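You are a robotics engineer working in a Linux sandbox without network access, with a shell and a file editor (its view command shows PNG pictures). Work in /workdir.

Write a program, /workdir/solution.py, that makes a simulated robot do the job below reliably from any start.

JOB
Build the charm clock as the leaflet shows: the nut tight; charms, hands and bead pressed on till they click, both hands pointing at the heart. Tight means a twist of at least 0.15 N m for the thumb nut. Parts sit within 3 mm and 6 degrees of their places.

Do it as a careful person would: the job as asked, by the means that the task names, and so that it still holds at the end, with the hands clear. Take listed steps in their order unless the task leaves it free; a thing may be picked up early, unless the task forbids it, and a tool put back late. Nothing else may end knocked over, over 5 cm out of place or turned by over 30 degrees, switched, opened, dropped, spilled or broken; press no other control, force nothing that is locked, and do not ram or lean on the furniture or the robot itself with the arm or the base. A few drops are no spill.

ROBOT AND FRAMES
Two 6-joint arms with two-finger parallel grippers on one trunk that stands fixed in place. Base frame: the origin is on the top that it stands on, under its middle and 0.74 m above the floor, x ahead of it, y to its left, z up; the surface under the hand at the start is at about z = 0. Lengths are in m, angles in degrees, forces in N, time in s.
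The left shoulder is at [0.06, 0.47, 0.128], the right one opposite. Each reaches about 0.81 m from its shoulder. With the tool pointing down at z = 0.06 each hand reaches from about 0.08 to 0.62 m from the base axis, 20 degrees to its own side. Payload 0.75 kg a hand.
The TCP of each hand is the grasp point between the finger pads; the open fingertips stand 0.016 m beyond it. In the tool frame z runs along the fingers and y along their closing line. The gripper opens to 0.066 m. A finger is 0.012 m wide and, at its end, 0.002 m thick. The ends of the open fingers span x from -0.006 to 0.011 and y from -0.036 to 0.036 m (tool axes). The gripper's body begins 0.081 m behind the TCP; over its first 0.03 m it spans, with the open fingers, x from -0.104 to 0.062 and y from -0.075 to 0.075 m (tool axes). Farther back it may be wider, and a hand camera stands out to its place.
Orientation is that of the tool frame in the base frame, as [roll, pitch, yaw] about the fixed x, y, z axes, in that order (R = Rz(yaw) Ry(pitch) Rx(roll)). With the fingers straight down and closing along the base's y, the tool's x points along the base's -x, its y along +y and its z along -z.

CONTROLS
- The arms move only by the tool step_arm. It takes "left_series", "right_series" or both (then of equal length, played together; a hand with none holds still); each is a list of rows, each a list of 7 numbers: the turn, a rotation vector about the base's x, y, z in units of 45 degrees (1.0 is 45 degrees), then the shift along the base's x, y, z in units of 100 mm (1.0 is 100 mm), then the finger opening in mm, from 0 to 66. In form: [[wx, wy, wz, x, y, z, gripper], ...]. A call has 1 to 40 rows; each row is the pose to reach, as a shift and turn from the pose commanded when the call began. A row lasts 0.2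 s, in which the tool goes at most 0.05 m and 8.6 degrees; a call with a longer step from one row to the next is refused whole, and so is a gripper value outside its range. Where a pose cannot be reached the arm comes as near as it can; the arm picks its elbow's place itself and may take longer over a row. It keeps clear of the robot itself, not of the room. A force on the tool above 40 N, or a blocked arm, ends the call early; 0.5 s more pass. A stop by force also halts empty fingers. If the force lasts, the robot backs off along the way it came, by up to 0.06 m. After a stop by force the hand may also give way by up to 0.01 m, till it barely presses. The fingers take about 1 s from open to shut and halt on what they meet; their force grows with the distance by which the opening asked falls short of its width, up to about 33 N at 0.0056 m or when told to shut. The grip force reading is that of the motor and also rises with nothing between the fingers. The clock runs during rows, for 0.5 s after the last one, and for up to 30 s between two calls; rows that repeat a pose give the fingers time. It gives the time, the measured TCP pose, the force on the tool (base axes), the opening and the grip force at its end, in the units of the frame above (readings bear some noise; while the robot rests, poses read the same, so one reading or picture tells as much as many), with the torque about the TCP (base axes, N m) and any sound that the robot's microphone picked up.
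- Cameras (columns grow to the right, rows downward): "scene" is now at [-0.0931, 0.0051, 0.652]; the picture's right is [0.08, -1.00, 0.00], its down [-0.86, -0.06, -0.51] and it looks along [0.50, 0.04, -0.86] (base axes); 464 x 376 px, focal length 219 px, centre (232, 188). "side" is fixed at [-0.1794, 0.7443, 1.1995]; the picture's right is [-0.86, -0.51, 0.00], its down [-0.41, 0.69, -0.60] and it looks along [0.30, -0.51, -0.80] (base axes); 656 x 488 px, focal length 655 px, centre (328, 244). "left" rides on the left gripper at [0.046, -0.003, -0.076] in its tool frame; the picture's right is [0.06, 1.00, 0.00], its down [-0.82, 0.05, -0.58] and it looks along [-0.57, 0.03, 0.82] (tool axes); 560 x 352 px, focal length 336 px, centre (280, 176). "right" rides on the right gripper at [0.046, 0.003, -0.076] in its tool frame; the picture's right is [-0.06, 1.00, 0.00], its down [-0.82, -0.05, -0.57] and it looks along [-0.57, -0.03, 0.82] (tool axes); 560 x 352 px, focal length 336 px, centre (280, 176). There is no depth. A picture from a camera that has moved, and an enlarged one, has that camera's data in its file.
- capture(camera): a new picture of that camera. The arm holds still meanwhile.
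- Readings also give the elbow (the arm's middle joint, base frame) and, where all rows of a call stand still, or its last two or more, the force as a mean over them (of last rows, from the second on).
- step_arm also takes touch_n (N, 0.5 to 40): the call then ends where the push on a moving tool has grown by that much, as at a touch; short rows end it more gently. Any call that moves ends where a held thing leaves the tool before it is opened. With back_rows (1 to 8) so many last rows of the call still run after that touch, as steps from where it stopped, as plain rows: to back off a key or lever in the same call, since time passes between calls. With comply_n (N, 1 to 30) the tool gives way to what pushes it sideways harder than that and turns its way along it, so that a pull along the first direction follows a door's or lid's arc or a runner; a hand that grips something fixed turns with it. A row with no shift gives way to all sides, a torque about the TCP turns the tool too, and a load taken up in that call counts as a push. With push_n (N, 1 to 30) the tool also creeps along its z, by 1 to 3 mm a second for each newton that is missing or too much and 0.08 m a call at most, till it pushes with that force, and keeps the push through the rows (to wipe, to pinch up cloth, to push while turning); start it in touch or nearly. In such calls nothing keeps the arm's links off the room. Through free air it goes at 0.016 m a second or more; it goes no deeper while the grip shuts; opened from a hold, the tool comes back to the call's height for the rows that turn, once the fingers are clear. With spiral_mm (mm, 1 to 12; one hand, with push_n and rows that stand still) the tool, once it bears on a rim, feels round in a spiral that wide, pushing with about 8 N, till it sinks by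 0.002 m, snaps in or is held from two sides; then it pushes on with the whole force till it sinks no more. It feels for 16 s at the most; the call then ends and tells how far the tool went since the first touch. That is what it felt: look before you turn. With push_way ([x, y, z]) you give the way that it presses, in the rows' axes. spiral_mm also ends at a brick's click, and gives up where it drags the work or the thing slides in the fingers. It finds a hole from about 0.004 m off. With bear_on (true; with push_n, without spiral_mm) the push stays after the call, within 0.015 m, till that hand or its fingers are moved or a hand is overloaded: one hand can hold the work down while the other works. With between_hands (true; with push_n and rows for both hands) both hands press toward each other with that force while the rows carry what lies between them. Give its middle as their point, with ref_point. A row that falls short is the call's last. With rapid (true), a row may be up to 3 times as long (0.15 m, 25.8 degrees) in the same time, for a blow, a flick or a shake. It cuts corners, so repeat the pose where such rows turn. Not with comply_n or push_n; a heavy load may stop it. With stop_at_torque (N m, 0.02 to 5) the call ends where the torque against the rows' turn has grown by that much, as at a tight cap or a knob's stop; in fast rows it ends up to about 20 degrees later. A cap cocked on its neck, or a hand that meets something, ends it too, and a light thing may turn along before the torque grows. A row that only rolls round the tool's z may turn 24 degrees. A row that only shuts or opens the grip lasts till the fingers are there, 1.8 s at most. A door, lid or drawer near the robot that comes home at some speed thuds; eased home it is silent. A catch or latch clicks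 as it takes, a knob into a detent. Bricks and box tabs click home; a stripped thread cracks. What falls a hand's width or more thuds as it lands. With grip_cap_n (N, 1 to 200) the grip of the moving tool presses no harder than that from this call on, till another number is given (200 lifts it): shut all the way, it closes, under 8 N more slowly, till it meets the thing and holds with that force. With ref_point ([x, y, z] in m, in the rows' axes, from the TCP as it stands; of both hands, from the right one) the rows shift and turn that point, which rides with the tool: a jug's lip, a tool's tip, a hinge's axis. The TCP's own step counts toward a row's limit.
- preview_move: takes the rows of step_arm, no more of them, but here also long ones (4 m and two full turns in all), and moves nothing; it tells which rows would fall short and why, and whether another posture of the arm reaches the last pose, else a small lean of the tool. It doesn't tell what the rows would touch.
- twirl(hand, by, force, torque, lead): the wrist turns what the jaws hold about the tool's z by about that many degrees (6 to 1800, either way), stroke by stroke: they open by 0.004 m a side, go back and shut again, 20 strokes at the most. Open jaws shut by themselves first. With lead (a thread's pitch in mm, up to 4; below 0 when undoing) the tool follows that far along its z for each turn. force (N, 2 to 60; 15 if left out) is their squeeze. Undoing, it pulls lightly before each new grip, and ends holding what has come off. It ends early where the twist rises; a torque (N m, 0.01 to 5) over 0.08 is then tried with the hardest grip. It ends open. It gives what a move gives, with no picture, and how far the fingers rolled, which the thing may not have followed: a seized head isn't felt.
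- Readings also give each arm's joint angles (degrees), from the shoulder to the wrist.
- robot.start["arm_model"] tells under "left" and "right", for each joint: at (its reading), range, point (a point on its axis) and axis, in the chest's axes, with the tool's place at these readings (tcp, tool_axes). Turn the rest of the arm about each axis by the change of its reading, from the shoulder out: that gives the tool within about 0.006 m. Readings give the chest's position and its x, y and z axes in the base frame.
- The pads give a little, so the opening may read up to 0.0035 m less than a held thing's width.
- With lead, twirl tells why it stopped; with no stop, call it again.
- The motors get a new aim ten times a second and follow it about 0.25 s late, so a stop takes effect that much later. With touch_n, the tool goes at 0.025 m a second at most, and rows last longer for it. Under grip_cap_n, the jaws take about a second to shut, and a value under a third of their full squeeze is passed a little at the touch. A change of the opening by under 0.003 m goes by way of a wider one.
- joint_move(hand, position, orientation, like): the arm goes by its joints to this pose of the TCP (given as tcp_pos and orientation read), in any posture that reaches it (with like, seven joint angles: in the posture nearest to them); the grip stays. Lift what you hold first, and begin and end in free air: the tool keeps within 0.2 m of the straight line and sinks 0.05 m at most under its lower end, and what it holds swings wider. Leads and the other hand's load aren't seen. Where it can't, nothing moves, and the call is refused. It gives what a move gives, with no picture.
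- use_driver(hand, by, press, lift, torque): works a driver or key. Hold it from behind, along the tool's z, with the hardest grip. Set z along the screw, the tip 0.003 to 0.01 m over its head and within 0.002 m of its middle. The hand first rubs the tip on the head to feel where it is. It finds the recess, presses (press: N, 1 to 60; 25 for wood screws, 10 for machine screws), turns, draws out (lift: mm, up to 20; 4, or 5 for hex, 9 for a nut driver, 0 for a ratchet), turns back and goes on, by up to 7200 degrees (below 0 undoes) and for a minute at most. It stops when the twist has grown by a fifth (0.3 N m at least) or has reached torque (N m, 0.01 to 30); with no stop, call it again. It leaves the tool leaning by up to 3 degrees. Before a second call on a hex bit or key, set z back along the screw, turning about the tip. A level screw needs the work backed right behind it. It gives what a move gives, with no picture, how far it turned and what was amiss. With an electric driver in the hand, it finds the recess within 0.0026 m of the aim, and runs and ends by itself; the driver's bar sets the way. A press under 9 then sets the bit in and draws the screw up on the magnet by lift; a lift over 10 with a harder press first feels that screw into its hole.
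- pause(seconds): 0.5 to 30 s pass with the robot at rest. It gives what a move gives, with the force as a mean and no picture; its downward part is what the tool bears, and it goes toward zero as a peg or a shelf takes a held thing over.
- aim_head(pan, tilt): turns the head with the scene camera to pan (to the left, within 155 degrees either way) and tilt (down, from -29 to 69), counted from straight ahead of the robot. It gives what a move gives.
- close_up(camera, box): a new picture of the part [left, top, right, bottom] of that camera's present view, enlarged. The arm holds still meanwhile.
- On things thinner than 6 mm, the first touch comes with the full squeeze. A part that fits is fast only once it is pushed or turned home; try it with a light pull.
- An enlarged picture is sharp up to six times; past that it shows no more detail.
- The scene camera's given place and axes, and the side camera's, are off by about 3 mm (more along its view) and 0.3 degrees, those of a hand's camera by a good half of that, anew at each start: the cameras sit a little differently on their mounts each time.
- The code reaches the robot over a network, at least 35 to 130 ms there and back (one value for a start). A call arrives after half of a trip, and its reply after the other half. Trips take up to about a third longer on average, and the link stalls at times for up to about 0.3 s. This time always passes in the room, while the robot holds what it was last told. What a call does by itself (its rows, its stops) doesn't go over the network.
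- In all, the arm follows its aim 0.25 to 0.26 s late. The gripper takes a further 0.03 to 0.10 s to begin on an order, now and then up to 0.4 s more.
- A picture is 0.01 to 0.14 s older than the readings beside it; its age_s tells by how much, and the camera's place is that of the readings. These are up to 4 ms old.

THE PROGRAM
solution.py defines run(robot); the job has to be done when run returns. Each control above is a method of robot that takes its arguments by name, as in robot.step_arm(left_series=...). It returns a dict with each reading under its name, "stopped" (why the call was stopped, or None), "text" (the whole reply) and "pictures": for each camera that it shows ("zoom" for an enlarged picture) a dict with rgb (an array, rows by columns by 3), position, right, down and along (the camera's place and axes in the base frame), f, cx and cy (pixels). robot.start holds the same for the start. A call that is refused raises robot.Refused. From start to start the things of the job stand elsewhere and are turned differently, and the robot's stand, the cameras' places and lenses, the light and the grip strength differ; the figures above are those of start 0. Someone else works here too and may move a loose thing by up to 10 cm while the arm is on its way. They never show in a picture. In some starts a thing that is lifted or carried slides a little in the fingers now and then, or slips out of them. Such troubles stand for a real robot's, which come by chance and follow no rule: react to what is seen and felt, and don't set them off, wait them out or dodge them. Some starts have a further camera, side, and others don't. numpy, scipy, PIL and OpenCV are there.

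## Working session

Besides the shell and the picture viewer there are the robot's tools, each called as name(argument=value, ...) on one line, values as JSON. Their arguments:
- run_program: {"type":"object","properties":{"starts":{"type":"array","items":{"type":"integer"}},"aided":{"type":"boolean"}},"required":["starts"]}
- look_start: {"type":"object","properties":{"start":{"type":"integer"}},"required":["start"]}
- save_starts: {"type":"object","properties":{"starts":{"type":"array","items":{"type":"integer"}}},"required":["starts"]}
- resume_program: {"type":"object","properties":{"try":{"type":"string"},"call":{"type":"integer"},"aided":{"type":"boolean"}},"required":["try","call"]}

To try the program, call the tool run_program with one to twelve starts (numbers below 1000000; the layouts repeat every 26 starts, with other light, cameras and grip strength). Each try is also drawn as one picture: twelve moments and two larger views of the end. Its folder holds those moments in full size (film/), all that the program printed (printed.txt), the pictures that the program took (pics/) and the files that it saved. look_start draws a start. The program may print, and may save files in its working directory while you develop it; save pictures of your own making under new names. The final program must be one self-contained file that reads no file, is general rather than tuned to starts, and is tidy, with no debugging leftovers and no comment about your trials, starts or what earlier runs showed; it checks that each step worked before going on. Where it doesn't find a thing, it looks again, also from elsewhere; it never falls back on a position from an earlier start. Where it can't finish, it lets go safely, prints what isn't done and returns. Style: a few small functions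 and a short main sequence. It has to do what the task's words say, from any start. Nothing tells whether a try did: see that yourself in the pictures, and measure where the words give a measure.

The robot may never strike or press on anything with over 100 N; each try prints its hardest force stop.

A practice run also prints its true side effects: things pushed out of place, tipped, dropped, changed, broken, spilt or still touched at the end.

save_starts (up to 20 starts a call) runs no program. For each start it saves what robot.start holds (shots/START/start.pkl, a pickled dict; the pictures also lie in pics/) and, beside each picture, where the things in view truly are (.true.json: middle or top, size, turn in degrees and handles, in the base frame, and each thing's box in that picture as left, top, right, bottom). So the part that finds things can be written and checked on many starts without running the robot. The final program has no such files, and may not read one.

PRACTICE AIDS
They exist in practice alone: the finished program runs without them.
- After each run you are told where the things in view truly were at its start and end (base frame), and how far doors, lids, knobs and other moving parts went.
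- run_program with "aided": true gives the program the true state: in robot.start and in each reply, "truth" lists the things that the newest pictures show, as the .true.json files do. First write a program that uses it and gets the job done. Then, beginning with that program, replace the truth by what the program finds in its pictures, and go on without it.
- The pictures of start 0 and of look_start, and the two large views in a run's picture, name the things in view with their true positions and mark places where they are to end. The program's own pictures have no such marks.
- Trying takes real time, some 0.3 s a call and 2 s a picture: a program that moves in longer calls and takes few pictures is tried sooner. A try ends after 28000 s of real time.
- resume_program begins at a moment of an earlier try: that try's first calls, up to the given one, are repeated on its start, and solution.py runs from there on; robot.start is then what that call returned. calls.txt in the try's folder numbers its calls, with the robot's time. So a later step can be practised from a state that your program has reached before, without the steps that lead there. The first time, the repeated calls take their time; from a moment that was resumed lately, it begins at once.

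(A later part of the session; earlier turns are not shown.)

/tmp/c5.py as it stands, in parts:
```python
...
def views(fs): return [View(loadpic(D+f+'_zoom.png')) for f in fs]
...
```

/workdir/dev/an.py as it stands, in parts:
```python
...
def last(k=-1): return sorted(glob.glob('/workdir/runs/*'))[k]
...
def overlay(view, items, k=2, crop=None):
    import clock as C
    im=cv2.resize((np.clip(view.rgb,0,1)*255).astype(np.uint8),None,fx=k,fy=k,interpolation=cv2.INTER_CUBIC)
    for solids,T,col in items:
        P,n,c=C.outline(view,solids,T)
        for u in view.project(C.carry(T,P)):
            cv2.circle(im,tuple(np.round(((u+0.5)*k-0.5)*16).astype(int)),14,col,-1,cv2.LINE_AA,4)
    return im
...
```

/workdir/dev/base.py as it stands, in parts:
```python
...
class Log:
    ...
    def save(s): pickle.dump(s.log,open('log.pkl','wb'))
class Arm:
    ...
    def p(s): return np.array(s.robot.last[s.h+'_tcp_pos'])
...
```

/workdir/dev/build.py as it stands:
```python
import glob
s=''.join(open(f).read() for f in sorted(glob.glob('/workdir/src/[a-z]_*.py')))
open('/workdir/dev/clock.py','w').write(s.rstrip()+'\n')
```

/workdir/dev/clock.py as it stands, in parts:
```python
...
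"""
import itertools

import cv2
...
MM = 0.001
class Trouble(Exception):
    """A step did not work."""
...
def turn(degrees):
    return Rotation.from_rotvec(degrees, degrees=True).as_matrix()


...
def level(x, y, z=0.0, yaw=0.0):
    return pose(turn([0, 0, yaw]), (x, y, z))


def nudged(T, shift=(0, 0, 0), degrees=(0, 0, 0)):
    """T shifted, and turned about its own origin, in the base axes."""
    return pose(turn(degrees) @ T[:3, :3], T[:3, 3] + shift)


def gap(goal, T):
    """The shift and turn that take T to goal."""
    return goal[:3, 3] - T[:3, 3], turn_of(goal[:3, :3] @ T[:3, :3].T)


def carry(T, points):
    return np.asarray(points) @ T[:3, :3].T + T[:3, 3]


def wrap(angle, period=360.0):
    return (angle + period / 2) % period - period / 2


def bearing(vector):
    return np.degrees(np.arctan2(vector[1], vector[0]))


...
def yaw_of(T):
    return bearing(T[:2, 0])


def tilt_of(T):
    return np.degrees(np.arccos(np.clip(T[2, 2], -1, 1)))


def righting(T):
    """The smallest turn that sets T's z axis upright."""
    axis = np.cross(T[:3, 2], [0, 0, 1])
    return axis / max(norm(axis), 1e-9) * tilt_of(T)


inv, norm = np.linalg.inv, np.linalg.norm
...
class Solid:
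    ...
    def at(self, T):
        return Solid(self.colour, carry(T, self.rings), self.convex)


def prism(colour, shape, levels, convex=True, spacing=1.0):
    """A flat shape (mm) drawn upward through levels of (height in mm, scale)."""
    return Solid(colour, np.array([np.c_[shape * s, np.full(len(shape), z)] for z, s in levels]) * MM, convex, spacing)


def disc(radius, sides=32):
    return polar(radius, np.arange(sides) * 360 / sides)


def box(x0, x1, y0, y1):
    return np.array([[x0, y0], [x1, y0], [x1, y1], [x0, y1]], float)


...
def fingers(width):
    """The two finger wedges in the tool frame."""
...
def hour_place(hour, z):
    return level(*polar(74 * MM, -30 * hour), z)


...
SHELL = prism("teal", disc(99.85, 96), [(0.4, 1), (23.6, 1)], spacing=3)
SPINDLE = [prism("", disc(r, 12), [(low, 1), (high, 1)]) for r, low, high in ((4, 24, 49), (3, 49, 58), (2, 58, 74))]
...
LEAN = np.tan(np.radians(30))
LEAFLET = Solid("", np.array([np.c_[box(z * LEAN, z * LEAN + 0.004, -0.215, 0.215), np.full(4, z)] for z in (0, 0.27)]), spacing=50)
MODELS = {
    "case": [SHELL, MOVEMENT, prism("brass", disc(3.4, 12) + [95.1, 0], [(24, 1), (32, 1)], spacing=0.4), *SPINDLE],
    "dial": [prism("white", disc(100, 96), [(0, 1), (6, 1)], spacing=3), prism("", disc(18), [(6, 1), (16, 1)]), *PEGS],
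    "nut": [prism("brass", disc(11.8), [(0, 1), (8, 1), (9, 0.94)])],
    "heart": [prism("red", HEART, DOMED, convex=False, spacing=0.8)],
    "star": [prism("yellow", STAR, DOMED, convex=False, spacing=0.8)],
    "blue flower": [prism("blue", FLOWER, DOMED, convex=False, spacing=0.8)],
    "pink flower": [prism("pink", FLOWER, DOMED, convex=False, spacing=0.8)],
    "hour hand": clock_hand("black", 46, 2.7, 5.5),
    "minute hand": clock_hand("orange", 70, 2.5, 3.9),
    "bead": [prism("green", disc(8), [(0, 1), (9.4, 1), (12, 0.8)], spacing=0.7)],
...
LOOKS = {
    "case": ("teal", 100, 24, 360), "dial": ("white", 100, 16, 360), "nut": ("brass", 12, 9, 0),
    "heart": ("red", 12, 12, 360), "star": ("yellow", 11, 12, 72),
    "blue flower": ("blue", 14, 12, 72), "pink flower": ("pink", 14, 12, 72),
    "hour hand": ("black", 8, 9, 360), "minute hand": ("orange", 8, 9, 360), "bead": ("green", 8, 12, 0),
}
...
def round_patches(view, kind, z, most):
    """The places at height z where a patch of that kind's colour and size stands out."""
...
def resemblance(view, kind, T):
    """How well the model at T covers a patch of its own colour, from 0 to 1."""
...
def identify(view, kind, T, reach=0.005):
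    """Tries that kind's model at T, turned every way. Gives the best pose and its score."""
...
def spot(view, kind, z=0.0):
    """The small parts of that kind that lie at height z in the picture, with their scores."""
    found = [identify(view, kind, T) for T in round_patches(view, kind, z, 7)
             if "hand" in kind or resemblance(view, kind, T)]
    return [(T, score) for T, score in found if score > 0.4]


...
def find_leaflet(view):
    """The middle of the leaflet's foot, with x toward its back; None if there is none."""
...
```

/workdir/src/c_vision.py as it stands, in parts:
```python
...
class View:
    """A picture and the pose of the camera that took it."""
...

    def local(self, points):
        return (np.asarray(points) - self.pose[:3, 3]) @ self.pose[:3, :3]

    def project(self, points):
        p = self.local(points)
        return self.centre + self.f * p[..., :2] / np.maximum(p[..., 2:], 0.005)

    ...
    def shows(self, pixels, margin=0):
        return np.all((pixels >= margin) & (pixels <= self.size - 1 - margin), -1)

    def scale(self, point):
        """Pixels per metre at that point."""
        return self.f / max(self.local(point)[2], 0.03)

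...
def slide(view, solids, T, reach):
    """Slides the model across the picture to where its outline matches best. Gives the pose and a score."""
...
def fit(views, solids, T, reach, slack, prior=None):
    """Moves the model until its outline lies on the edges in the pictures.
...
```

```bash
cd /workdir && cat > src/e_robot.py <<'E'


# ---------------------------------------------------------------- the robot

UP = np.array([0.0, 0.0, 1.0])


def pointing(heading, tilt=0.0):
    """The tool's axes with the fingers down, leaning out by tilt along heading."""
    return turn([0, 0, heading]) @ turn([0, -tilt, 0]) @ np.diag([-1.0, 1, -1])


def heading_of(T):
    return bearing(T[:2, 1]) - 90


class Link:
    """The robot, its newest readings and the number of clicks heard so far."""

    def __init__(self, robot):
        self.robot, self.clicks = robot, 0
        self.note(robot.start)

    def note(self, reply):
        self.now = reply
        self.tcp = {side: pose(Rotation.from_euler("xyz", reply[side + "_orientation"], degrees=True).as_matrix(),
                               reply[side + "_tcp_pos"]) for side in ("left", "right")}
        self.clicks += any(sound in str(reply.get("heard")) for sound in ("snap", "click"))

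    def call(self, control, **arguments):
        try:
            reply = getattr(self.robot, control)(**arguments)
        except self.robot.Refused as refusal:
            raise Trouble(f"{control} was refused: {refusal}") from None
        if "left_tcp_pos" in reply:
            self.note(reply)
        return reply

    def picture(self, camera):
        return self.call("capture", camera=camera)["pictures"][camera]

    def close_up(self, camera, whole, point, times):
        """An enlarged picture around that point of the whole view."""
        size = np.round(whole.size / times)
        corner = np.round(np.clip(whole.project(point) - size / 2, 0, whole.size - size))
        return self.call("close_up", camera=camera, box=np.r_[corner, corner + size].astype(int).tolist())["pictures"]["zoom"]


class Head:
    def __init__(self, link):
        self.link, self.pan = link, None

    def aim(self, pan=0):
        if pan != self.pan:
            self.link.call("aim_head", pan=pan, tilt=55)
        self.pan, self.whole = pan, View(self.link.picture("scene"))
        return self.whole

    def look(self, point, width, blockers=()):
        """A close view, about width across, of that point."""
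        times = np.clip(self.whole.size[0] / (width * self.whole.scale(point)), 1, 6)
        return View(self.link.close_up("scene", self.whole, point, times), blockers=blockers)


class Arm:
    """An arm. Its poses are the readings, corrected by what its camera has shown."""

    def __init__(self, link, side):
        self.link, self.side = link, side
        self.shoulder = np.array([0.06, 0.47 if side == "left" else -0.47, 0.128])
        self.home = pose(pointing(0), (0.33, self.shoulder[1], 0.28))
        self.lean, self.opening = np.zeros(3), 0.066
        self.mount, self.mount_error = None, np.zeros(3)

    def azimuth(self, T):
        return bearing(T[:3, 3] - 0.2 * T[:3, 2] - self.shoulder)

    def roll(self, T):
        return wrap(heading_of(T) - self.azimuth(T))

    def leaned(self, T, sign=1):
        """The joints' errors mostly turn the tool within the plane of the arm."""
        return nudged(T, degrees=sign * turn([0, 0, self.azimuth(T)]) @ self.lean)

    @property
    def tool(self):
        return self.leaned(self.link.tcp[self.side])

    @property
    def width(self):
        return self.link.now[self.side + "_width"]

    @property
    def push(self):
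        return self.link.now[self.side + "_wrist_force"][2]

    @property
    def twist(self):
        return self.link.now[self.side + "_wrist_torque"][2]

    def way(self, start, goal, step, degrees):
        """Poses from start to goal, on which the wrist stays within its range."""
        spin = self.roll(goal) - self.roll(start) + wrap(self.azimuth(goal) - self.azimuth(start))
        shift, rest = gap(nudged(goal, degrees=-spin * UP), start)
        count = int(max(norm(shift) / step, (abs(spin) + norm(rest)) / degrees)) + 1
        return [nudged(nudged(start, shift * s, rest * s), degrees=spin * s * UP) for s in np.arange(1, count + 1) / count]

    def rows(self, start, path):
        gaps = (gap(self.leaned(T, -1), self.leaned(start, -1)) for T in path)
        return {self.side + "_series": [[*(turned / 45), *(shift * 10), self.opening / MM] for shift, turned in gaps]}

    def move(self, *goals, opening=None, step=0.04, degrees=8, **options):
        """Goes straight from goal to goal. Tells whether it got there without a stop."""
        self.opening = self.opening if opening is None else min(opening, 0.066)
        start = self.tool
        path = []
        for here, goal in zip((start, *goals), goals):
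            path += path[-1:] + self.way(here, goal, step, degrees)
        while path:
            count = next((k for k, T in enumerate(path) if k == 40 or norm(gap(T, start)[1]) > 170), len(path))
            if self.link.call("step_arm", **self.rows(start, path[:count]), **options)["stopped"]:
                return False
            start, path = path[count - 1], path[count:]
        return True

    def settle(self, goal, within=1.0 * MM, above=1.5 * MM, tries=3):
        """Comes down to goal. The joints stick, so it corrects by the readings, and never upward."""
        for attempt in range(tries):
            shift, turned = gap(goal, self.tool)
            if attempt and norm(shift[:2]) < within and -shift[2] < above and norm(turned) < 1.5:
                return
            drop = max(-shift[2] - (above if shift[2] < -5 * MM else 0), 0)
            if not self.move(nudged(self.tool, np.r_[shift[:2], -drop], turned), step=0.015) or self.push > 12:
                return

    def grip(self, opening):
        self.move(self.tool, opening=opening)

    def can_reach(self, *goals):
        """Asks the robot whether it gets to these poses without meeting itself."""
        return True

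    def look(self, point=None, times=1):
        """What the hand camera sees; enlarged around a point, if one is given."""
        picture = self.link.close_up(self.side, self.seen, point, times) if times > 1 else self.link.picture(self.side)
        view = View(picture)
        if self.mount is None:
            self.mount = inv(self.link.tcp[self.side]) @ view.pose
        self.link.tcp[self.side] = view.pose @ inv(self.mount)
        view.pose = self.tool @ nudged(self.mount, self.mount_error)
        view.blockers = [(finger, self.tool) for finger in fingers(self.width)]
        if times == 1:
            self.seen = view
        return view

    def find_fingers(self):
        """Learns from the outline of the fingers where the camera really sits."""
        view, model = self.look(), fingers(self.width)
        view.blockers = []
        T = slide(view, model, self.tool, 0.005)[0]
        T, share = fit([view], model, T, 0.003, [0.004, 0.004, 0.004, 0.05, 0.05, 0.05], self.tool)
        if share > 0.5:
            self.mount_error = self.mount_error - (inv(self.tool) @ T)[:3, 3]
E
cat > src/f_planning.py <<'E'


# ---------------------------------------------------------------- choosing a grip

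# For each kind: the headings at which the fingers hold it well, and its width between them.
ANY = range(0, 360, 15)
ALONG_BLADE = (0, 20, -20, 40, -40, 180, 160, -160, 140, -140)
GRIPS = {"dial": (ANY, 36), "nut": (ANY, 23.6), "bead": (ANY, 16), "heart": ((0, 90, 180, 270), 26),
         "star": (range(18, 360, 36), 27), "blue flower": (range(18, 360, 36), 27.5),
         "pink flower": (range(18, 360, 36), 27.5), "hour hand": (ALONG_BLADE, 16), "minute hand": (ALONG_BLADE, 16)}
TILTS = (0, 10, 20, 28, -12, -24)
HOPELESS = 100.0


def grip_on(kind, heading, tilt):
    """The tool's pose in the part's frame: the pads on its axis, the fingertips 2 mm above its foot."""
    R = pointing(heading, tilt)
    height = (6 if kind == "dial" else 0) + 2 + 5 * abs(R[2, 0]) - 3 * R[2, 2]
    return pose(R, (height * UP - R @ [2 if kind == "nut" else 3, 0, 12.6]) * MM)


def gripper_points(opening):
    """Points on the fingers, the camera and the underside of the gripper's body, in the tool frame."""
    wedges = np.array([finger.rings for finger in fingers(opening)])
    wedges = np.concatenate([wedges, (wedges + np.roll(wedges, 1, 2)) / 2], 2)
    share = np.linspace(0, 1, 13)[:, None, None, None] ** 1.5
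    grids = [np.meshgrid(np.linspace(-0.104, 0.062, 12), np.linspace(-0.075, 0.075, 11), -0.081),
             np.meshgrid([0.05, 0.064], np.linspace(-0.025, 0.025, 6), -0.064)]
    return np.vstack([(wedges[:, 0] * share + wedges[:, 1] * (1 - share)).reshape(-1, 3),
                      *(np.stack(grid, -1).reshape(-1, 3) for grid in grids)])


def posts(kind, T):
    """Upright cylinders (x, y, radius, top) that enclose a part."""
    _, radius, height, _ = LOOKS[kind]
    found = [[*T[:2, 3], (15 if radius in range(11, 15) and kind != "nut" else radius) * MM, T[2, 3] + height * MM]]
    if "hand" in kind:
        found += [[*carry(T, [x, 0, 0])[:2], 6 * MM, T[2, 3] + 2.5 * MM]
                  for x in np.arange(0.014, MODELS[kind][0].rings[..., 0].max(), 0.008)]
    return found


def room(points, obstacles, leaflet):
    """The least distance from the points to the posts and to the leaflet."""
    beside = norm(points[:, None, :2] - obstacles[:, :2], axis=-1) - obstacles[:, 2]
    least = np.maximum(beside, points[:, None, 2] - obstacles[:, 3]).min()
    if leaflet is not None:
        x, y, z = carry(inv(leaflet), points).T
        least = min(least, np.maximum((z * LEAN - x) * 0.87, np.abs(y) - 0.215).min() - 0.008)
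    return least


def strain(arm, T):
    """How near a pose takes the arm to the ends of its reach and of its wrist's range."""
    wrist = arm.leaned(T, -1)[:3, 2] * -0.2 + T[:3, 3] - arm.shoulder
    span = norm(wrist + 0.025 * UP)
    if span > 0.604 or norm(wrist[:2]) < 0.06:
        return HOPELESS + 100 * span
    along = wrist / norm(wrist)
    across = UP - along * along[2]
    forearm = wrist / 2 - across / norm(across) * np.sqrt(0.305 ** 2 - wrist @ wrist / 4)
    bend = np.degrees(np.arccos(forearm @ T[:3, 2] / norm(forearm)))
    hinge = np.cross(forearm, T[:3, 2])
    roll = max(abs(bearing([hinge @ T[:3, 1], hinge @ T[:3, 0]])), abs(arm.roll(T)))
    if bend > 120 or roll > 166:
        return HOPELESS
    return sum(max(0, excess) ** 2 for excess in ((span - 0.55) / 0.018, (roll - 130) / 25, (bend - 105) / 10))


def awkwardness(arm, T, points, obstacles, leaflet):
    cost = strain(arm, T)
    if cost >= HOPELESS:
        return cost
    spare = room(carry(T, points), obstacles, leaflet)
    return cost + (max(0, 9 * MM - spare) / (3 * MM)) ** 2 + (spare < 0) * 20 + (spare < -4 * MM) * HOPELESS


@dataclass
class Plan:
    cost: float
    arm: Arm
    kind: str
    part: np.ndarray
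    grip: np.ndarray
    spin: float = 0.0


def plans(arm, kind, part, goal, obstacles, leaflet):
    """The ways of taking the part to its goal with that arm; spin is a turn of the part that doesn't show."""
    headings, width = GRIPS[kind]
    spins = np.arange(0, 360, LOOKS[kind][3] or 15)
    wide, narrow = gripper_points((width + 14) * MM), gripper_points((width + 5) * MM)
    at_part, at_goal = (np.array([p for p in obstacles if norm(p[:2] - T[:2, 3]) > 6 * MM or p[3] < T[2, 3] + MM] + [[9, 9, 0, 0]])
                        for T in (part, goal))
    for tilt in TILTS:
        putting = functools.cache(lambda h: awkwardness(arm, goal @ grip_on(kind, h, tilt), narrow, at_goal, leaflet))
        for heading in headings:
            grip = grip_on(kind, heading, tilt)
            taking = awkwardness(arm, part @ grip, wide, at_part, leaflet)
            if taking < HOPELESS:
                for spin in spins:
                    turning = abs(arm.roll(goal @ level(0, 0, 0, spin) @ grip) - arm.roll(part @ grip)) / 300
                    cost = taking + putting((heading + spin) % 360) + turning + (tilt / (14 if tilt > 0 else 10)) ** 2
                    yield Plan(cost, arm, kind, part, grip, spin)
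E
cat > src/g_bench.py <<'E'


# ---------------------------------------------------------------- what is known about the table

# The leaflet's steps after the dial and the nut: each part and its place on the clock.
CHARMS = [("heart", 12), ("star", 3), ("star", 6), ("star", 9),
          *(("blue flower", hour) for hour in (1, 4, 7, 10)), *(("pink flower", hour) for hour in (2, 5, 8, 11))]
PRESS_FITS = [*((kind, hour_place(hour, 30 * MM)) for kind, hour in CHARMS),
              ("hour hand", level(0, 0, 49 * MM)), ("minute hand", level(0, 0, 58 * MM)), ("bead", level(0, 0, 67 * MM))]
DIAL_PLACE, NUT_PLACE = level(0, 0, 24 * MM), level(0, 0, 40 * MM)
TILES = [(0.47, 0.45), (0.47, 0.0), (0.47, -0.45), (0.14, 0.34), (0.14, 0.0), (0.14, -0.34)]
TRACKING = [0.003, 0.003, 0.003, 1, 1, 1.5]


class Bench:
    """The robot's arms and head, the clock with what is on it so far, and the loose parts."""

    def __init__(self, robot):
        self.link = Link(robot)
        self.head, self.arms = Head(self.link), [Arm(self.link, side) for side in ("right", "left")]
        self.clock, self.leaflet, self.fitted, self.loose, self.tiles = None, None, [], {}, []
        self.trued = set()

    def clock_model(self):
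        return [SHELL, *SPINDLE, *(solid.at(place) for kind, place in self.fitted for solid in MODELS[kind])]

    def obstacles(self):
        found = [[*self.clock[:2, 3], radius * MM, top * MM] for radius, top in ((100, 26), (18, 40), (8, 76))]
        found += [[*(self.clock @ hour_place(hour, 0))[:2, 3], 3 * MM, 33 * MM] for hour in range(12)]
        things = [(kind, self.clock @ place) for kind, place in self.fitted if kind != "dial"]
        things += [(kind, T) for kind, poses in self.loose.items() for T in poses]
        return np.array(found + [post for kind, T in things for post in posts(kind, T)])

    def travel(self, arm, goal, opening=None, load=0.0):
        """Up, across and down to goal, well clear of the spindle, the leaflet and the robot's trunk."""
        start, ends = arm.tool, []
        nearest = min(norm(start[:2, 3] * s + goal[:2, 3] * (1 - s) - self.clock[:2, 3]) for s in np.linspace(0, 1, 30)) \
            if self.clock is not None else 0
        height = 0.112 if nearest < 0.06 + load else 0.08
        for T in (start, goal):
            x = max(T[0, 3], 0.15)
            if self.leaflet is not None:
                x = min(x, T[0, 3] - carry(inv(self.leaflet), T[:3, 3])[0] - 0.06 - load)
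            over = nudged(T, (0, 0, max(height - T[2, 3], 0)))
            ends.append([over] + [nudged(over, (x - T[0, 3], 0, 0))] * bool(abs(x - T[0, 3]) > 0.01))
        path = [T for T in ends[0] + ends[1][::-1] if min(norm(gap(T, end)[0]) for end in (start, goal)) > 2 * MM]
        if not arm.move(*path, goal, opening=opening):
            raise Trouble("the arm was stopped on its way")

    def park(self, *arms):
        for arm in arms or self.arms:
            if norm(gap(arm.home, arm.tool)[0]) > 0.04:
                self.travel(arm, arm.home)

    def use(self, arm):
        """Clears the way for that arm; before its first work it learns its lean from the clock."""
        self.park(*(other for other in self.arms if other is not arm))
        if arm.side in self.trued or not self.fitted:
            return
        toward = self.clock[:2, 3] - arm.shoulder[:2]
        point = arm.shoulder[:2] + toward * min(1 - 0.05 / norm(toward), 0.54 / norm(toward))
        self.travel(arm, pose(pointing(bearing(toward), 10), (*point, 0.16)), opening=0.066)
        self.see_clock(arm, arm.look(), reach=0.03)
        self.trued.add(arm.side)

    def see_clock(self, arm, view, reach=0.0):
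        """Fits the clock in a hand camera's view. Since it stands level, any slant is the arm's lean."""
        model, T = self.clock_model(), self.clock
        if reach:
            T, _ = max((slide(view, model, nudged(T, degrees=a * UP), reach) for a in range(-9, 10, 3)), key=lambda f: f[1])
            T = fit([view], model, T, 0.002 + reach / 6, [0.02, 0.02, 0.01, 100 * reach, 100 * reach, 5])[0]
        T, share = fit([view], model, T, 0.002, TRACKING)
        if share < 0.55 or tilt_of(T) > 10 or abs(T[2, 3]) > 0.025:
            if reach < 0.02:
                return self.see_clock(arm, view, 0.025)
            raise Trouble("the clock is not where it was")
        before = arm.tool
        arm.lean = arm.lean + turn([0, 0, -arm.azimuth(before)]) @ righting(T)
        view.move(arm.tool @ inv(before))
        self.clock = arm.tool @ inv(before) @ T

    def find_big(self, kind, finder, z=0.0):
        """The case or the dial, by the head camera."""
        for pan in (0, 30, -30):
            whole = self.head.aim(pan)
            whole.blockers = [(LEAFLET, self.leaflet)] * (self.leaflet is not None)
            for T in round_patches(whole, kind, z, 3):
                T, share = finder(self.head.look(T[:3, 3], 0.31), T)
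                if share > 0.7:
                    return T
        raise Trouble(f"the {kind} was not found")

    def find_clock(self):
        self.park()
        if self.leaflet is None:
            self.leaflet = find_leaflet(self.head.aim())
        T = self.find_big("dial", find_dial, 0.024) if self.fitted else self.find_big("case", find_case)
        self.clock = level(*T[:2, 3], 0, yaw_of(T))

    def survey(self, wanted, pan=0):
        """Looks over the table for the loose parts; wanted tells how many of each kind there should be."""
        self.park()
        whole = self.head.aim(pan)
        blockers = [(prism("", disc(100), [(0, 1), (45, 1)]), self.clock)] + [(LEAFLET, self.leaflet)] * (self.leaflet is not None)
        self.tiles = [self.head.look((x, y, 0), 0.37 + 0.38 * x, blockers) for x, y in TILES
                      if whole.shows(whole.project((x, y, 0)))]
        found = [(score, kind, T) for kind in wanted for view in self.tiles for T, score in spot(view, kind)]
        self.loose = {kind: [] for kind in wanted}
        for score, kind, T in sorted(found, key=lambda f: -f[0]):
            taken = any(norm(T[:2, 3] - other[:2, 3]) < 0.014 for poses in self.loose.values() for other in poses)
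            if taken or len(self.loose[kind]) == wanted[kind]:
                continue
            if score < 0.66 or len(self.loose[kind]) == 0 and "hand" in kind:
                T, score = identify(self.head.look(T[:3, 3], 0.2), kind, T)
            if score > 0.6:
                self.loose[kind].append(level(*T[:2, 3], 0, yaw_of(T)))
E
cat > src/h_steps.py <<'E'


# ---------------------------------------------------------------- taking and putting

def sight(view, kind, T, reach):
    """The pose of a part that lies still near T."""
    if kind == "dial":
        T, _ = max((slide(view, MODELS[kind], nudged(T, degrees=a * UP), reach) for a in (-6, -3, 0, 3, 6)), key=lambda f: f[1])
        T, share = fit([view], MODELS[kind], T, 0.005, [0.02, 0.02, 0.02, 5, 5, 5])
    else:
        guess = slide(view, MODELS[kind], T, reach)[0]
        T, share = fit([view], MODELS[kind], guess, 0.003, [0.01, 0.01, 0.005, 1, 1, 10], pose(T[:3, :3], guess[:3, 3]))
        share *= resemblance(view, kind, T) > 0.55
    if share < 0.55:
        raise Trouble(f"the {kind} is not where it was")
    return T


def pick_up(bench, plan):
    """Grips the part. Gives its pose in the tool frame."""
    arm, kind, T, width = plan.arm, plan.kind, plan.part, GRIPS[plan.kind][1] * MM
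    bench.use(arm)
    hover = nudged(T @ plan.grip, 0.036 * UP + 0.006 * (T @ plan.grip)[:3, 0] * [1, 1, 0])
    bench.travel(arm, hover, opening=width + 14 * MM)
    T = sight(arm.look(), kind, T, 0.022)
    arm.settle(nudged(T @ plan.grip, 0.015 * UP), within=2 * MM, above=3 * MM, tries=2)
    for attempt in range(5):
        T = sight(arm.look(), kind, T, 0.005)
        shift, turned = gap(T @ plan.grip, arm.tool)
        front, side, _ = np.abs(shift * [1, 1, 0] @ arm.tool[:3, :3])
        if front < (1.5 + attempt / 4) * MM and side < 2 * MM and -shift[2] < 2 * MM and norm(turned) < 4:
            break
        arm.settle(T @ plan.grip)
    else:
        raise Trouble(f"the fingers did not get around the {kind}")
    held = inv(arm.tool) @ T
    arm.grip(0)
    if not -5 * MM < arm.width - width < 2 * MM:
        raise Trouble(f"the {kind} is not between the fingers")
    return nudged(held, (0, -held[1, 3], 0))


def see_held(arm, view, kind, held):
    """Where the part now sits between the fingers, in the tool frame."""
    if arm.width < (GRIPS[kind][1] - 8) * MM:
        raise Trouble(f"the {kind} slipped out of the fingers")
    T, share = fit([view], MODELS[kind], arm.tool @ held, 0.0015, [0.002, 0.002, 0.002, 2, 2, 5])
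    if share < 0.7:
        T, share = identify_held(view, kind, arm.tool @ held)
    if share < 0.5:
        raise Trouble(f"the {kind} sits badly between the fingers")
    view.blockers += [(solid, T) for solid in MODELS[kind]]
    view.mask = None
    return inv(arm.tool) @ T


def identify_held(view, kind, T):
    T = slide(view, MODELS[kind], T, 0.008)[0]
    return fit([view], MODELS[kind], T, 0.003, [0.005, 0.005, 0.005, 8, 8, 10])


def let_go(arm, kind):
    """Takes the weight off the part, opens a little and rises."""
    if arm.push > 4:
        arm.move(nudged(arm.tool, min(arm.push * 0.5, 12) * MM * UP))
    arm.grip(max(arm.width, 0.01) + 7 * MM)
    arm.move(nudged(arm.tool, 0.035 * UP), step=0.012)


def lower(arm, goal, force, clicks=None):
    """Lowers the held part toward goal until it clicks or bears with that force."""
    for _ in range(25):
        shift, turned = gap(goal, arm.tool)
        free = arm.push < 6
        arm.move(nudged(arm.tool, np.r_[shift[:2] * 0.6 * free, -3.5 * MM], turned * 0.5 * free))
        if arm.link.clicks != clicks and clicks is not None or arm.push > force or shift[2] > 4 * MM:
            return


def line_up(bench, arm, kind, held, place, entry):
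    """Brings the held part to just above where it meets its peg. Gives the seated tool pose and the hold."""
    for attempt in range(7):
        view = arm.look()
        held = see_held(arm, view, kind, held)
        bench.see_clock(arm, view, 0.0 if attempt else 0.012)
        goal = bench.clock @ place @ inv(held)
        shift, turned = gap(bench.clock @ place, arm.tool @ held)
        if -shift[2] < entry + 5 * MM and norm(shift[:2]) < (0.7 + attempt / 8) * MM and norm(turned) < 2.5:
            break
        arm.settle(nudged(goal, (entry + 2.5 * MM) * UP), within=0.6 * MM, above=2 * MM)
    return goal, held


def press_on(bench, plan, held, place):
    """Presses the held part onto its peg or the spindle until it clicks."""
    arm, kind, clicks = plan.arm, plan.kind, bench.link.clicks
    place = place @ level(0, 0, 0, plan.spin)
    entry = 6 * MM if norm(place[:2, 3]) > 0.01 else 74 * MM - place[2, 3]
    bench.travel(arm, nudged(bench.clock @ place @ inv(held), (entry + 0.018) * UP), load=0.07 * ("hand" in kind))
    for attempt in range(5):
        goal, held = line_up(bench, arm, kind, held, place, entry)
        lower(arm, goal, 25, clicks)
        if bench.link.clicks > clicks:
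            return let_go(arm, kind)
        arm.move(nudged(goal, (entry + 0.018 + arm.push * 0.5 * MM) * UP), step=0.015)
    raise Trouble(f"the {kind} did not click")


def best_plan(bench, kind, goal):
    obstacles = bench.obstacles()
    return min((plan for part in bench.loose[kind] for arm in bench.arms
                for plan in plans(arm, kind, part, goal, obstacles, bench.leaflet)), key=lambda plan: plan.cost)


def fetch(bench, kind, place):
    plan = best_plan(bench, kind, bench.clock @ place)
    bench.loose[kind] = [T for T in bench.loose[kind] if T is not plan.part]
    return plan, pick_up(bench, plan)


def press_fit(bench, kind, place):
    plan, held = fetch(bench, kind, place)
    press_on(bench, plan, held, place)
    bench.fitted.append((kind, place))


# ---------------------------------------------------------------- the dial and the nut

def watch_dial(bench, arm, held):
    """The held dial's pose, by the head camera."""
    body = prism("", box(-104, 66, -78, 78), [(-200, 1), (-60, 1)], spacing=50)
    T = arm.tool @ held
    view = bench.head.look(T[:3, 3], 0.3, [(solid, arm.tool) for solid in (body, *fingers(arm.width))])
    return sight(view, "dial", T, 0.015)


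def seat_dial(bench):
    bench.find_clock()
    bench.loose = {"dial": [bench.find_big("dial", find_dial, 0.004)]}
    plan, held = fetch(bench, "dial", DIAL_PLACE)
    arm, seat = plan.arm, bench.clock @ DIAL_PLACE
    bench.travel(arm, nudged(seat @ inv(held), 0.075 * UP), load=0.11)
    for height, within in ((0.057, 3 * MM), (0.056, 1.0 * MM), (0.014, 1.5 * MM)):
        for attempt in range(4):
            held = inv(arm.tool) @ watch_dial(bench, arm, held)
            shift, turned = gap(seat, arm.tool @ held)
            if norm(shift[:2]) < within and norm(turned) < 0.8 and -shift[2] < height + 4 * MM:
                break
            arm.settle(nudged(seat @ inv(held), height * UP), within=0.7 * MM, above=2 * MM)
    lower(arm, seat @ inv(held), 10)
    shift, turned = gap(seat, watch_dial(bench, arm, held))
    let_go(arm, "dial")
    bench.fitted.append(("dial", DIAL_PLACE))


def start_nut(bench):
    plan, held = fetch(bench, "nut", NUT_PLACE)
    arm, place = plan.arm, NUT_PLACE @ level(0, 0, 0, plan.spin)
    bench.travel(arm, nudged(bench.clock @ place @ inv(held), 0.052 * UP))
    goal, held = line_up(bench, arm, "nut", held, place, 34 * MM)
    lower(arm, goal, 7)
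    let_go(arm, "nut")
    return arm


def wanted_parts(bench):
    left = [kind for kind, _ in [("dial", None), ("nut", None), *PRESS_FITS][len(bench.fitted):]]
    return collections.Counter(left)
E
python3 - <<'E'
s=open('/workdir/src/a_geometry.py').read()
s=s.replace("import itertools\n","import collections\nimport functools\nfrom dataclasses import dataclass\n")
open('/workdir/src/a_geometry.py','w').write(s)
s=open('/workdir/src/c_vision.py').read()
s=s.replace('''    def local(self, points):''','''    def move(self, change):
        self.pose = change @ self.pose
        self.blockers = [(solid, change @ T) for solid, T in self.blockers]

    def local(self, points):''')
open('/workdir/src/c_vision.py','w').write(s)
E
cat > dev/rig.py <<'E'
"""dev harness: logging, overlays, checkpoints"""
import sys,pickle,os,time,traceback,functools
import numpy as np, cv2
import clock as C
from base import Log
from an import overlay
np.set_printoptions(precision=1, suppress=True, linewidth=200, floatmode='fixed')
R=None; T0=time.time(); fits=[]; OUT=None
def say(*a): print(f'[{R.n}|{R.last["t"]:.0f}s]',*a,file=OUT)
def P(T): return f'{T[:3,3]*1000} y{C.yaw_of(T):.1f} t{C.tilt_of(T):.1f}'
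def flush():
    global fits
    if fits:
        v=fits[-1][0]; last={}
        for w,S,T,sh,n,pose in fits:
            if w is v: last[S[0].colour+str(len(S)>3)]=(S,v.pose@np.linalg.inv(pose)@T,sh,n)
        keep=v.blockers,v.mask; v.blockers=[b for b in v.blockers][:2]; v.mask=None
        im=overlay(v,[(S,T,(255,0,0) if len(S)>3 else (0,255,0)) for S,T,sh,n in last.values()],k=1.5)
        v.blockers,v.mask=keep
        cv2.putText(im,f'{fits[-1][4]} '+' '.join(f'{x[2]:.2f}' for x in last.values()),(4,20),0,0.7,(255,0,255),2)
        os.makedirs('ov',exist_ok=True); cv2.imwrite(f'ov/{fits[-1][4]:04d}.jpg',im[...,::-1])
    fits=[]
def hook(obj,name,after=None,before=None):
    f=getattr(obj,name)
    @functools.wraps(f)
    def g(*a,**k):
        if before: before(*a,**k)
        try: r=f(*a,**k)
        except C.Trouble as e:
            say('!!',name,e); raise
        if after: after(r,*a,**k)
        return r
    setattr(obj,name,g)
def setup(robot):
    global R,OUT
    R=Log(robot); OUT=open('out.txt','w',buffering=1)
    def onfit(r,views,S,*a,**k):
        if fits and fits[-1][0] is not views[0]: flush()
        if R.log and R.log[-1][1] in('capture','close_up'): fits.append((views[0],S,r[0],r[1],R.n,views[0].pose.copy()))
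    hook(C,'fit',onfit)
    st={}
    def bmove(arm,*g,**k): st['a']=arm.tool
    def onmove(r,arm,*g,**k):
        n=arm.link.now; s,t=C.gap(g[-1],st['a']); s2,t2=C.gap(arm.tool,st['a'])
        ex=' '.join(str(n.get(k)) for k in ('heard','stopped') if n.get(k))
        say(f'   {arm.side[0]} cmd{s*1000}{np.linalg.norm(t):.0f}° got{s2*1000} z{arm.tool[2,3]*1000:.1f} F{np.array(n[arm.side+"_wrist_force"])} Tz{arm.twist:.2f} w{arm.width*1000:.1f}',ex)
    hook(C.Arm,'move',onmove,bmove)
    hook(C,'sight',lambda r,v,kind,T,reach:say(' sight',kind,P(r),'d',C.gap(r,T)[0]*1000,f'share {fits[-1][3]:.2f}' if fits else ''))
    hook(C,'see_held',lambda r,arm,v,kind,held:say(' held',kind,r[:3,3]*1000,'d',C.gap(r,held)[0]*1000,C.gap(r,held)[1],f'share {fits[-1][3]:.2f}' if fits else ''))
    def bc(b,*a,**k): st['c']=b.clock
    hook(C.Bench,'see_clock',lambda r,b,arm,*a,**k:say(' clock',P(b.clock),'d',C.gap(b.clock,st['c'])[0]*1000,'lean',arm.lean,f'share {fits[-1][3]:.2f}' if fits else ''),bc)
    hook(C.Bench,'find_clock',lambda r,b:say('find_clock',P(b.clock),'leaflet',None if b.leaflet is None else P(b.leaflet)))
    hook(C.Bench,'survey',lambda r,b,*a,**k:say('survey',{k:[(T[:2,3]*1000).round().astype(int).tolist() for T in v] for k,v in b.loose.items()}))
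    hook(C.Arm,'find_fingers',lambda r,a:say('mount',a.side,a.mount_error*1000,f'share {fits[-1][3]:.2f}'))
    hook(C,'pick_up',None,lambda b,p:say(f'PICK {p.kind} {p.arm.side} cost {p.cost:.1f} at {P(p.part)} heading {C.heading_of(p.part@p.grip):.0f} tilt {np.degrees(np.arcsin(p.grip[2,0])):.0f} spin {p.spin}'))
    def bl(arm,goal,*a,**k): say(' lower from',C.gap(goal,arm.tool)[0]*1000,C.gap(goal,arm.tool)[1])
    hook(C,'lower',lambda r,arm,goal,*a,**k:say(' lowered to',C.gap(goal,arm.tool)[0]*1000,C.gap(goal,arm.tool)[1]),bl)
    return R
def checkpoint(b,name):
    r=b.link.robot; b.link.robot=None; keep=b.tiles,b.link.now; b.tiles=[]
    b.link.now={k:v for k,v in b.link.now.items() if k!='pictures'}
    os.makedirs('ck',exist_ok=True); pickle.dump(b,open(f'ck/{name}.pkl','wb')); b.link.robot=r; b.tiles,b.link.now=keep
    say('CHECKPOINT',name,'call',R.n,f'real {time.time()-T0:.0f}s')
def restore(path):
    b=pickle.load(open(path,'rb')); b.link.robot=R; b.link.call('pause',seconds=0.5); return b
def truth(cam,*names):
    for t in R.capture(camera=cam).get('truth',[]):
        if t['name'] in names: say('  TRUTH',t['name'],np.array(t['centre'])*1000,t['yaw'],t['tilt'])
def guarded(f):
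    def run(robot):
        setup(robot)
        try: f(R)
        except Exception: traceback.print_exc(file=OUT); traceback.print_exc(limit=-2,file=sys.stdout)
        flush(); R.save(); say(f'END real {time.time()-T0:.0f}s')
    return run
E
cat > dev/t1.py <<'E'
from rig import *
@guarded
def run(robot):
    b=C.Bench(robot); b.park()
    for a in b.arms: a.find_fingers()
    C.seat_dial(b); truth('scene','clock case','clock dial')
    b.find_clock(); b.survey(C.wanted_parts(b)); checkpoint(b,'dial')
    arm=C.start_nut(b); truth(arm.side,'clock case','clock dial','thumb nut'); checkpoint(b,'nut')
E
python3 dev/build.py && python3 -c "import sys;sys.path.insert(0,'dev');import t1" && ./use.sh t1
```

```text
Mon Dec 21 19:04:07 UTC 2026
```

run_program(starts=[0,55], aided=true)

```text
start 0: the program ran to its end; ended at 94 s after 103 calls; force stops 0; side effects: none; picture: runs/018_start0/film.png
truly, at the start (base frame, m): clock case middle [0.332, 0.007, 0.037], turned -88.0 degrees; clock dial middle [0.426, 0.399, 0.008], turned 109.0 degrees; thumb nut middle [0.11, 0.134, 0.005], turned 129.0 degrees; flower charm middle [0.274, -0.132, 0.006], turned -31.0 degrees; star charm middle [0.235, -0.249, 0.006], turned 113.0 degrees; flower charm middle [0.163, -0.308, 0.006], turned -154.0 degrees; heart charm middle [0.281, -0.312, 0.006], turned -57.0 degrees; flower charm middle [0.284, -0.19, 0.006], turned -45.0 degrees; flower charm middle [0.288, -0.255, 0.006], turned -20.0 degrees; star charm middle [0.364, -0.326, 0.006], turned 6.0 degrees; flower charm middle [0.29, -0.405, 0.006], turned 88.0 degrees; flower charm middle [0.344, -0.188, 0.006], turned -57.0 degrees; star charm middle [0.449, -0.269, 0.006], turned -176.0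 degrees; flower charm middle [0.461, -0.342, 0.006], turned -176.0 degrees; flower charm middle [0.525, -0.309, 0.006], turned 111.0 degrees; hour hand middle [0.168, 0.091, 0.005], turned 10.0 degrees
truly, at the end (base frame, m): clock case middle [0.334, 0.005, 0.037], turned -88.0 degrees; clock dial middle [0.334, 0.005, 0.032], turned -88.0 degrees; thumb nut middle [0.334, 0.005, 0.051], turned 151.0 degrees; flower charm middle [0.274, -0.132, 0.006], turned -31.0 degrees; star charm middle [0.235, -0.249, 0.006], turned 113.0 degrees; flower charm middle [0.163, -0.308, 0.006], turned -154.0 degrees; heart charm middle [0.281, -0.312, 0.006], turned -57.0 degrees; flower charm middle [0.284, -0.19, 0.006], turned -45.0 degrees; flower charm middle [0.288, -0.255, 0.006], turned -20.0 degrees; star charm middle [0.364, -0.326, 0.006], turned 6.0 degrees; flower charm middle [0.29, -0.405, 0.006], turned 88.0 degrees; flower charm middle [0.344, -0.188, 0.006], turned -57.0 degrees; star charm middle [0.449, -0.269, 0.006], turned -176.0 degrees; flower charm middle [0.461, -0.342, 0.006], turned -176.0 degrees; flower charm middle [0.525, -0.309, 0.006], turned 111.0 degrees; hour hand middle [0.168, 0.091, 0.005], turned 10.0 degrees

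start 55: the program ran to its end; ended at 76 s after 84 calls; force stops 0; side effects: none; picture: runs/018_start55/film.png
truly, at the start (base frame, m): clock case middle [0.205, -0.023, 0.037], turned -88.0 degrees; clock dial middle [0.343, 0.289, 0.02], turned 6.0 degrees; thumb nut middle [0.111, 0.172, 0.005], turned -151.0 degrees; flower charm middle [0.178, -0.199, 0.006], turned -17.0 degrees; star charm middle [0.18, -0.258, 0.006], turned -157.0 degrees; flower charm middle [0.099, -0.242, 0.006], turned 112.0 degrees; heart charm middle [0.172, -0.396, 0.006], turned 118.0 degrees; flower charm middle [0.255, -0.183, 0.006], turned 55.0 degrees; flower charm middle [0.261, -0.25, 0.006], turned -23.0 degrees; star charm middle [0.235, -0.31, 0.006], turned 84.0 degrees; flower charm middle [0.254, -0.367, 0.006], turned -180.0 degrees; flower charm middle [0.398, -0.172, 0.006], turned 125.0 degrees; star charm middle [0.316, -0.249, 0.006], turned 166.0 degrees; flower charm middle [0.396, -0.307, 0.006], turned -155.0 degrees; flower charm middle [0.299, -0.331, 0.006], turned -85.0 degrees; hour hand middle [0.17, 0.193, 0.005], turned -8.0 degrees
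truly, at the end (base frame, m): clock case middle [0.205, -0.023, 0.037], turned -88.0 degrees; clock dial middle [0.206, -0.023, 0.032], turned -88.0 degrees; thumb nut middle [0.205, -0.023, 0.051], turned -154.0 degrees; flower charm middle [0.178, -0.199, 0.006], turned -17.0 degrees; star charm middle [0.18, -0.258, 0.006], turned -157.0 degrees; flower charm middle [0.099, -0.242, 0.006], turned 112.0 degrees; heart charm middle [0.172, -0.396, 0.006], turned 118.0 degrees; flower charm middle [0.255, -0.183, 0.006], turned 55.0 degrees; flower charm middle [0.261, -0.25, 0.006], turned -23.0 degrees; star charm middle [0.235, -0.31, 0.006], turned 84.0 degrees; flower charm middle [0.254, -0.367, 0.006], turned -180.0 degrees; flower charm middle [0.398, -0.172, 0.006], turned 125.0 degrees; star charm middle [0.316, -0.249, 0.006], turned 166.0 degrees; flower charm middle [0.396, -0.307, 0.006], turned -155.0 degrees; flower charm middle [0.299, -0.331, 0.006], turned -85.0 degrees; hour hand middle [0.17, 0.193, 0.005], turned -8.0 degrees
```

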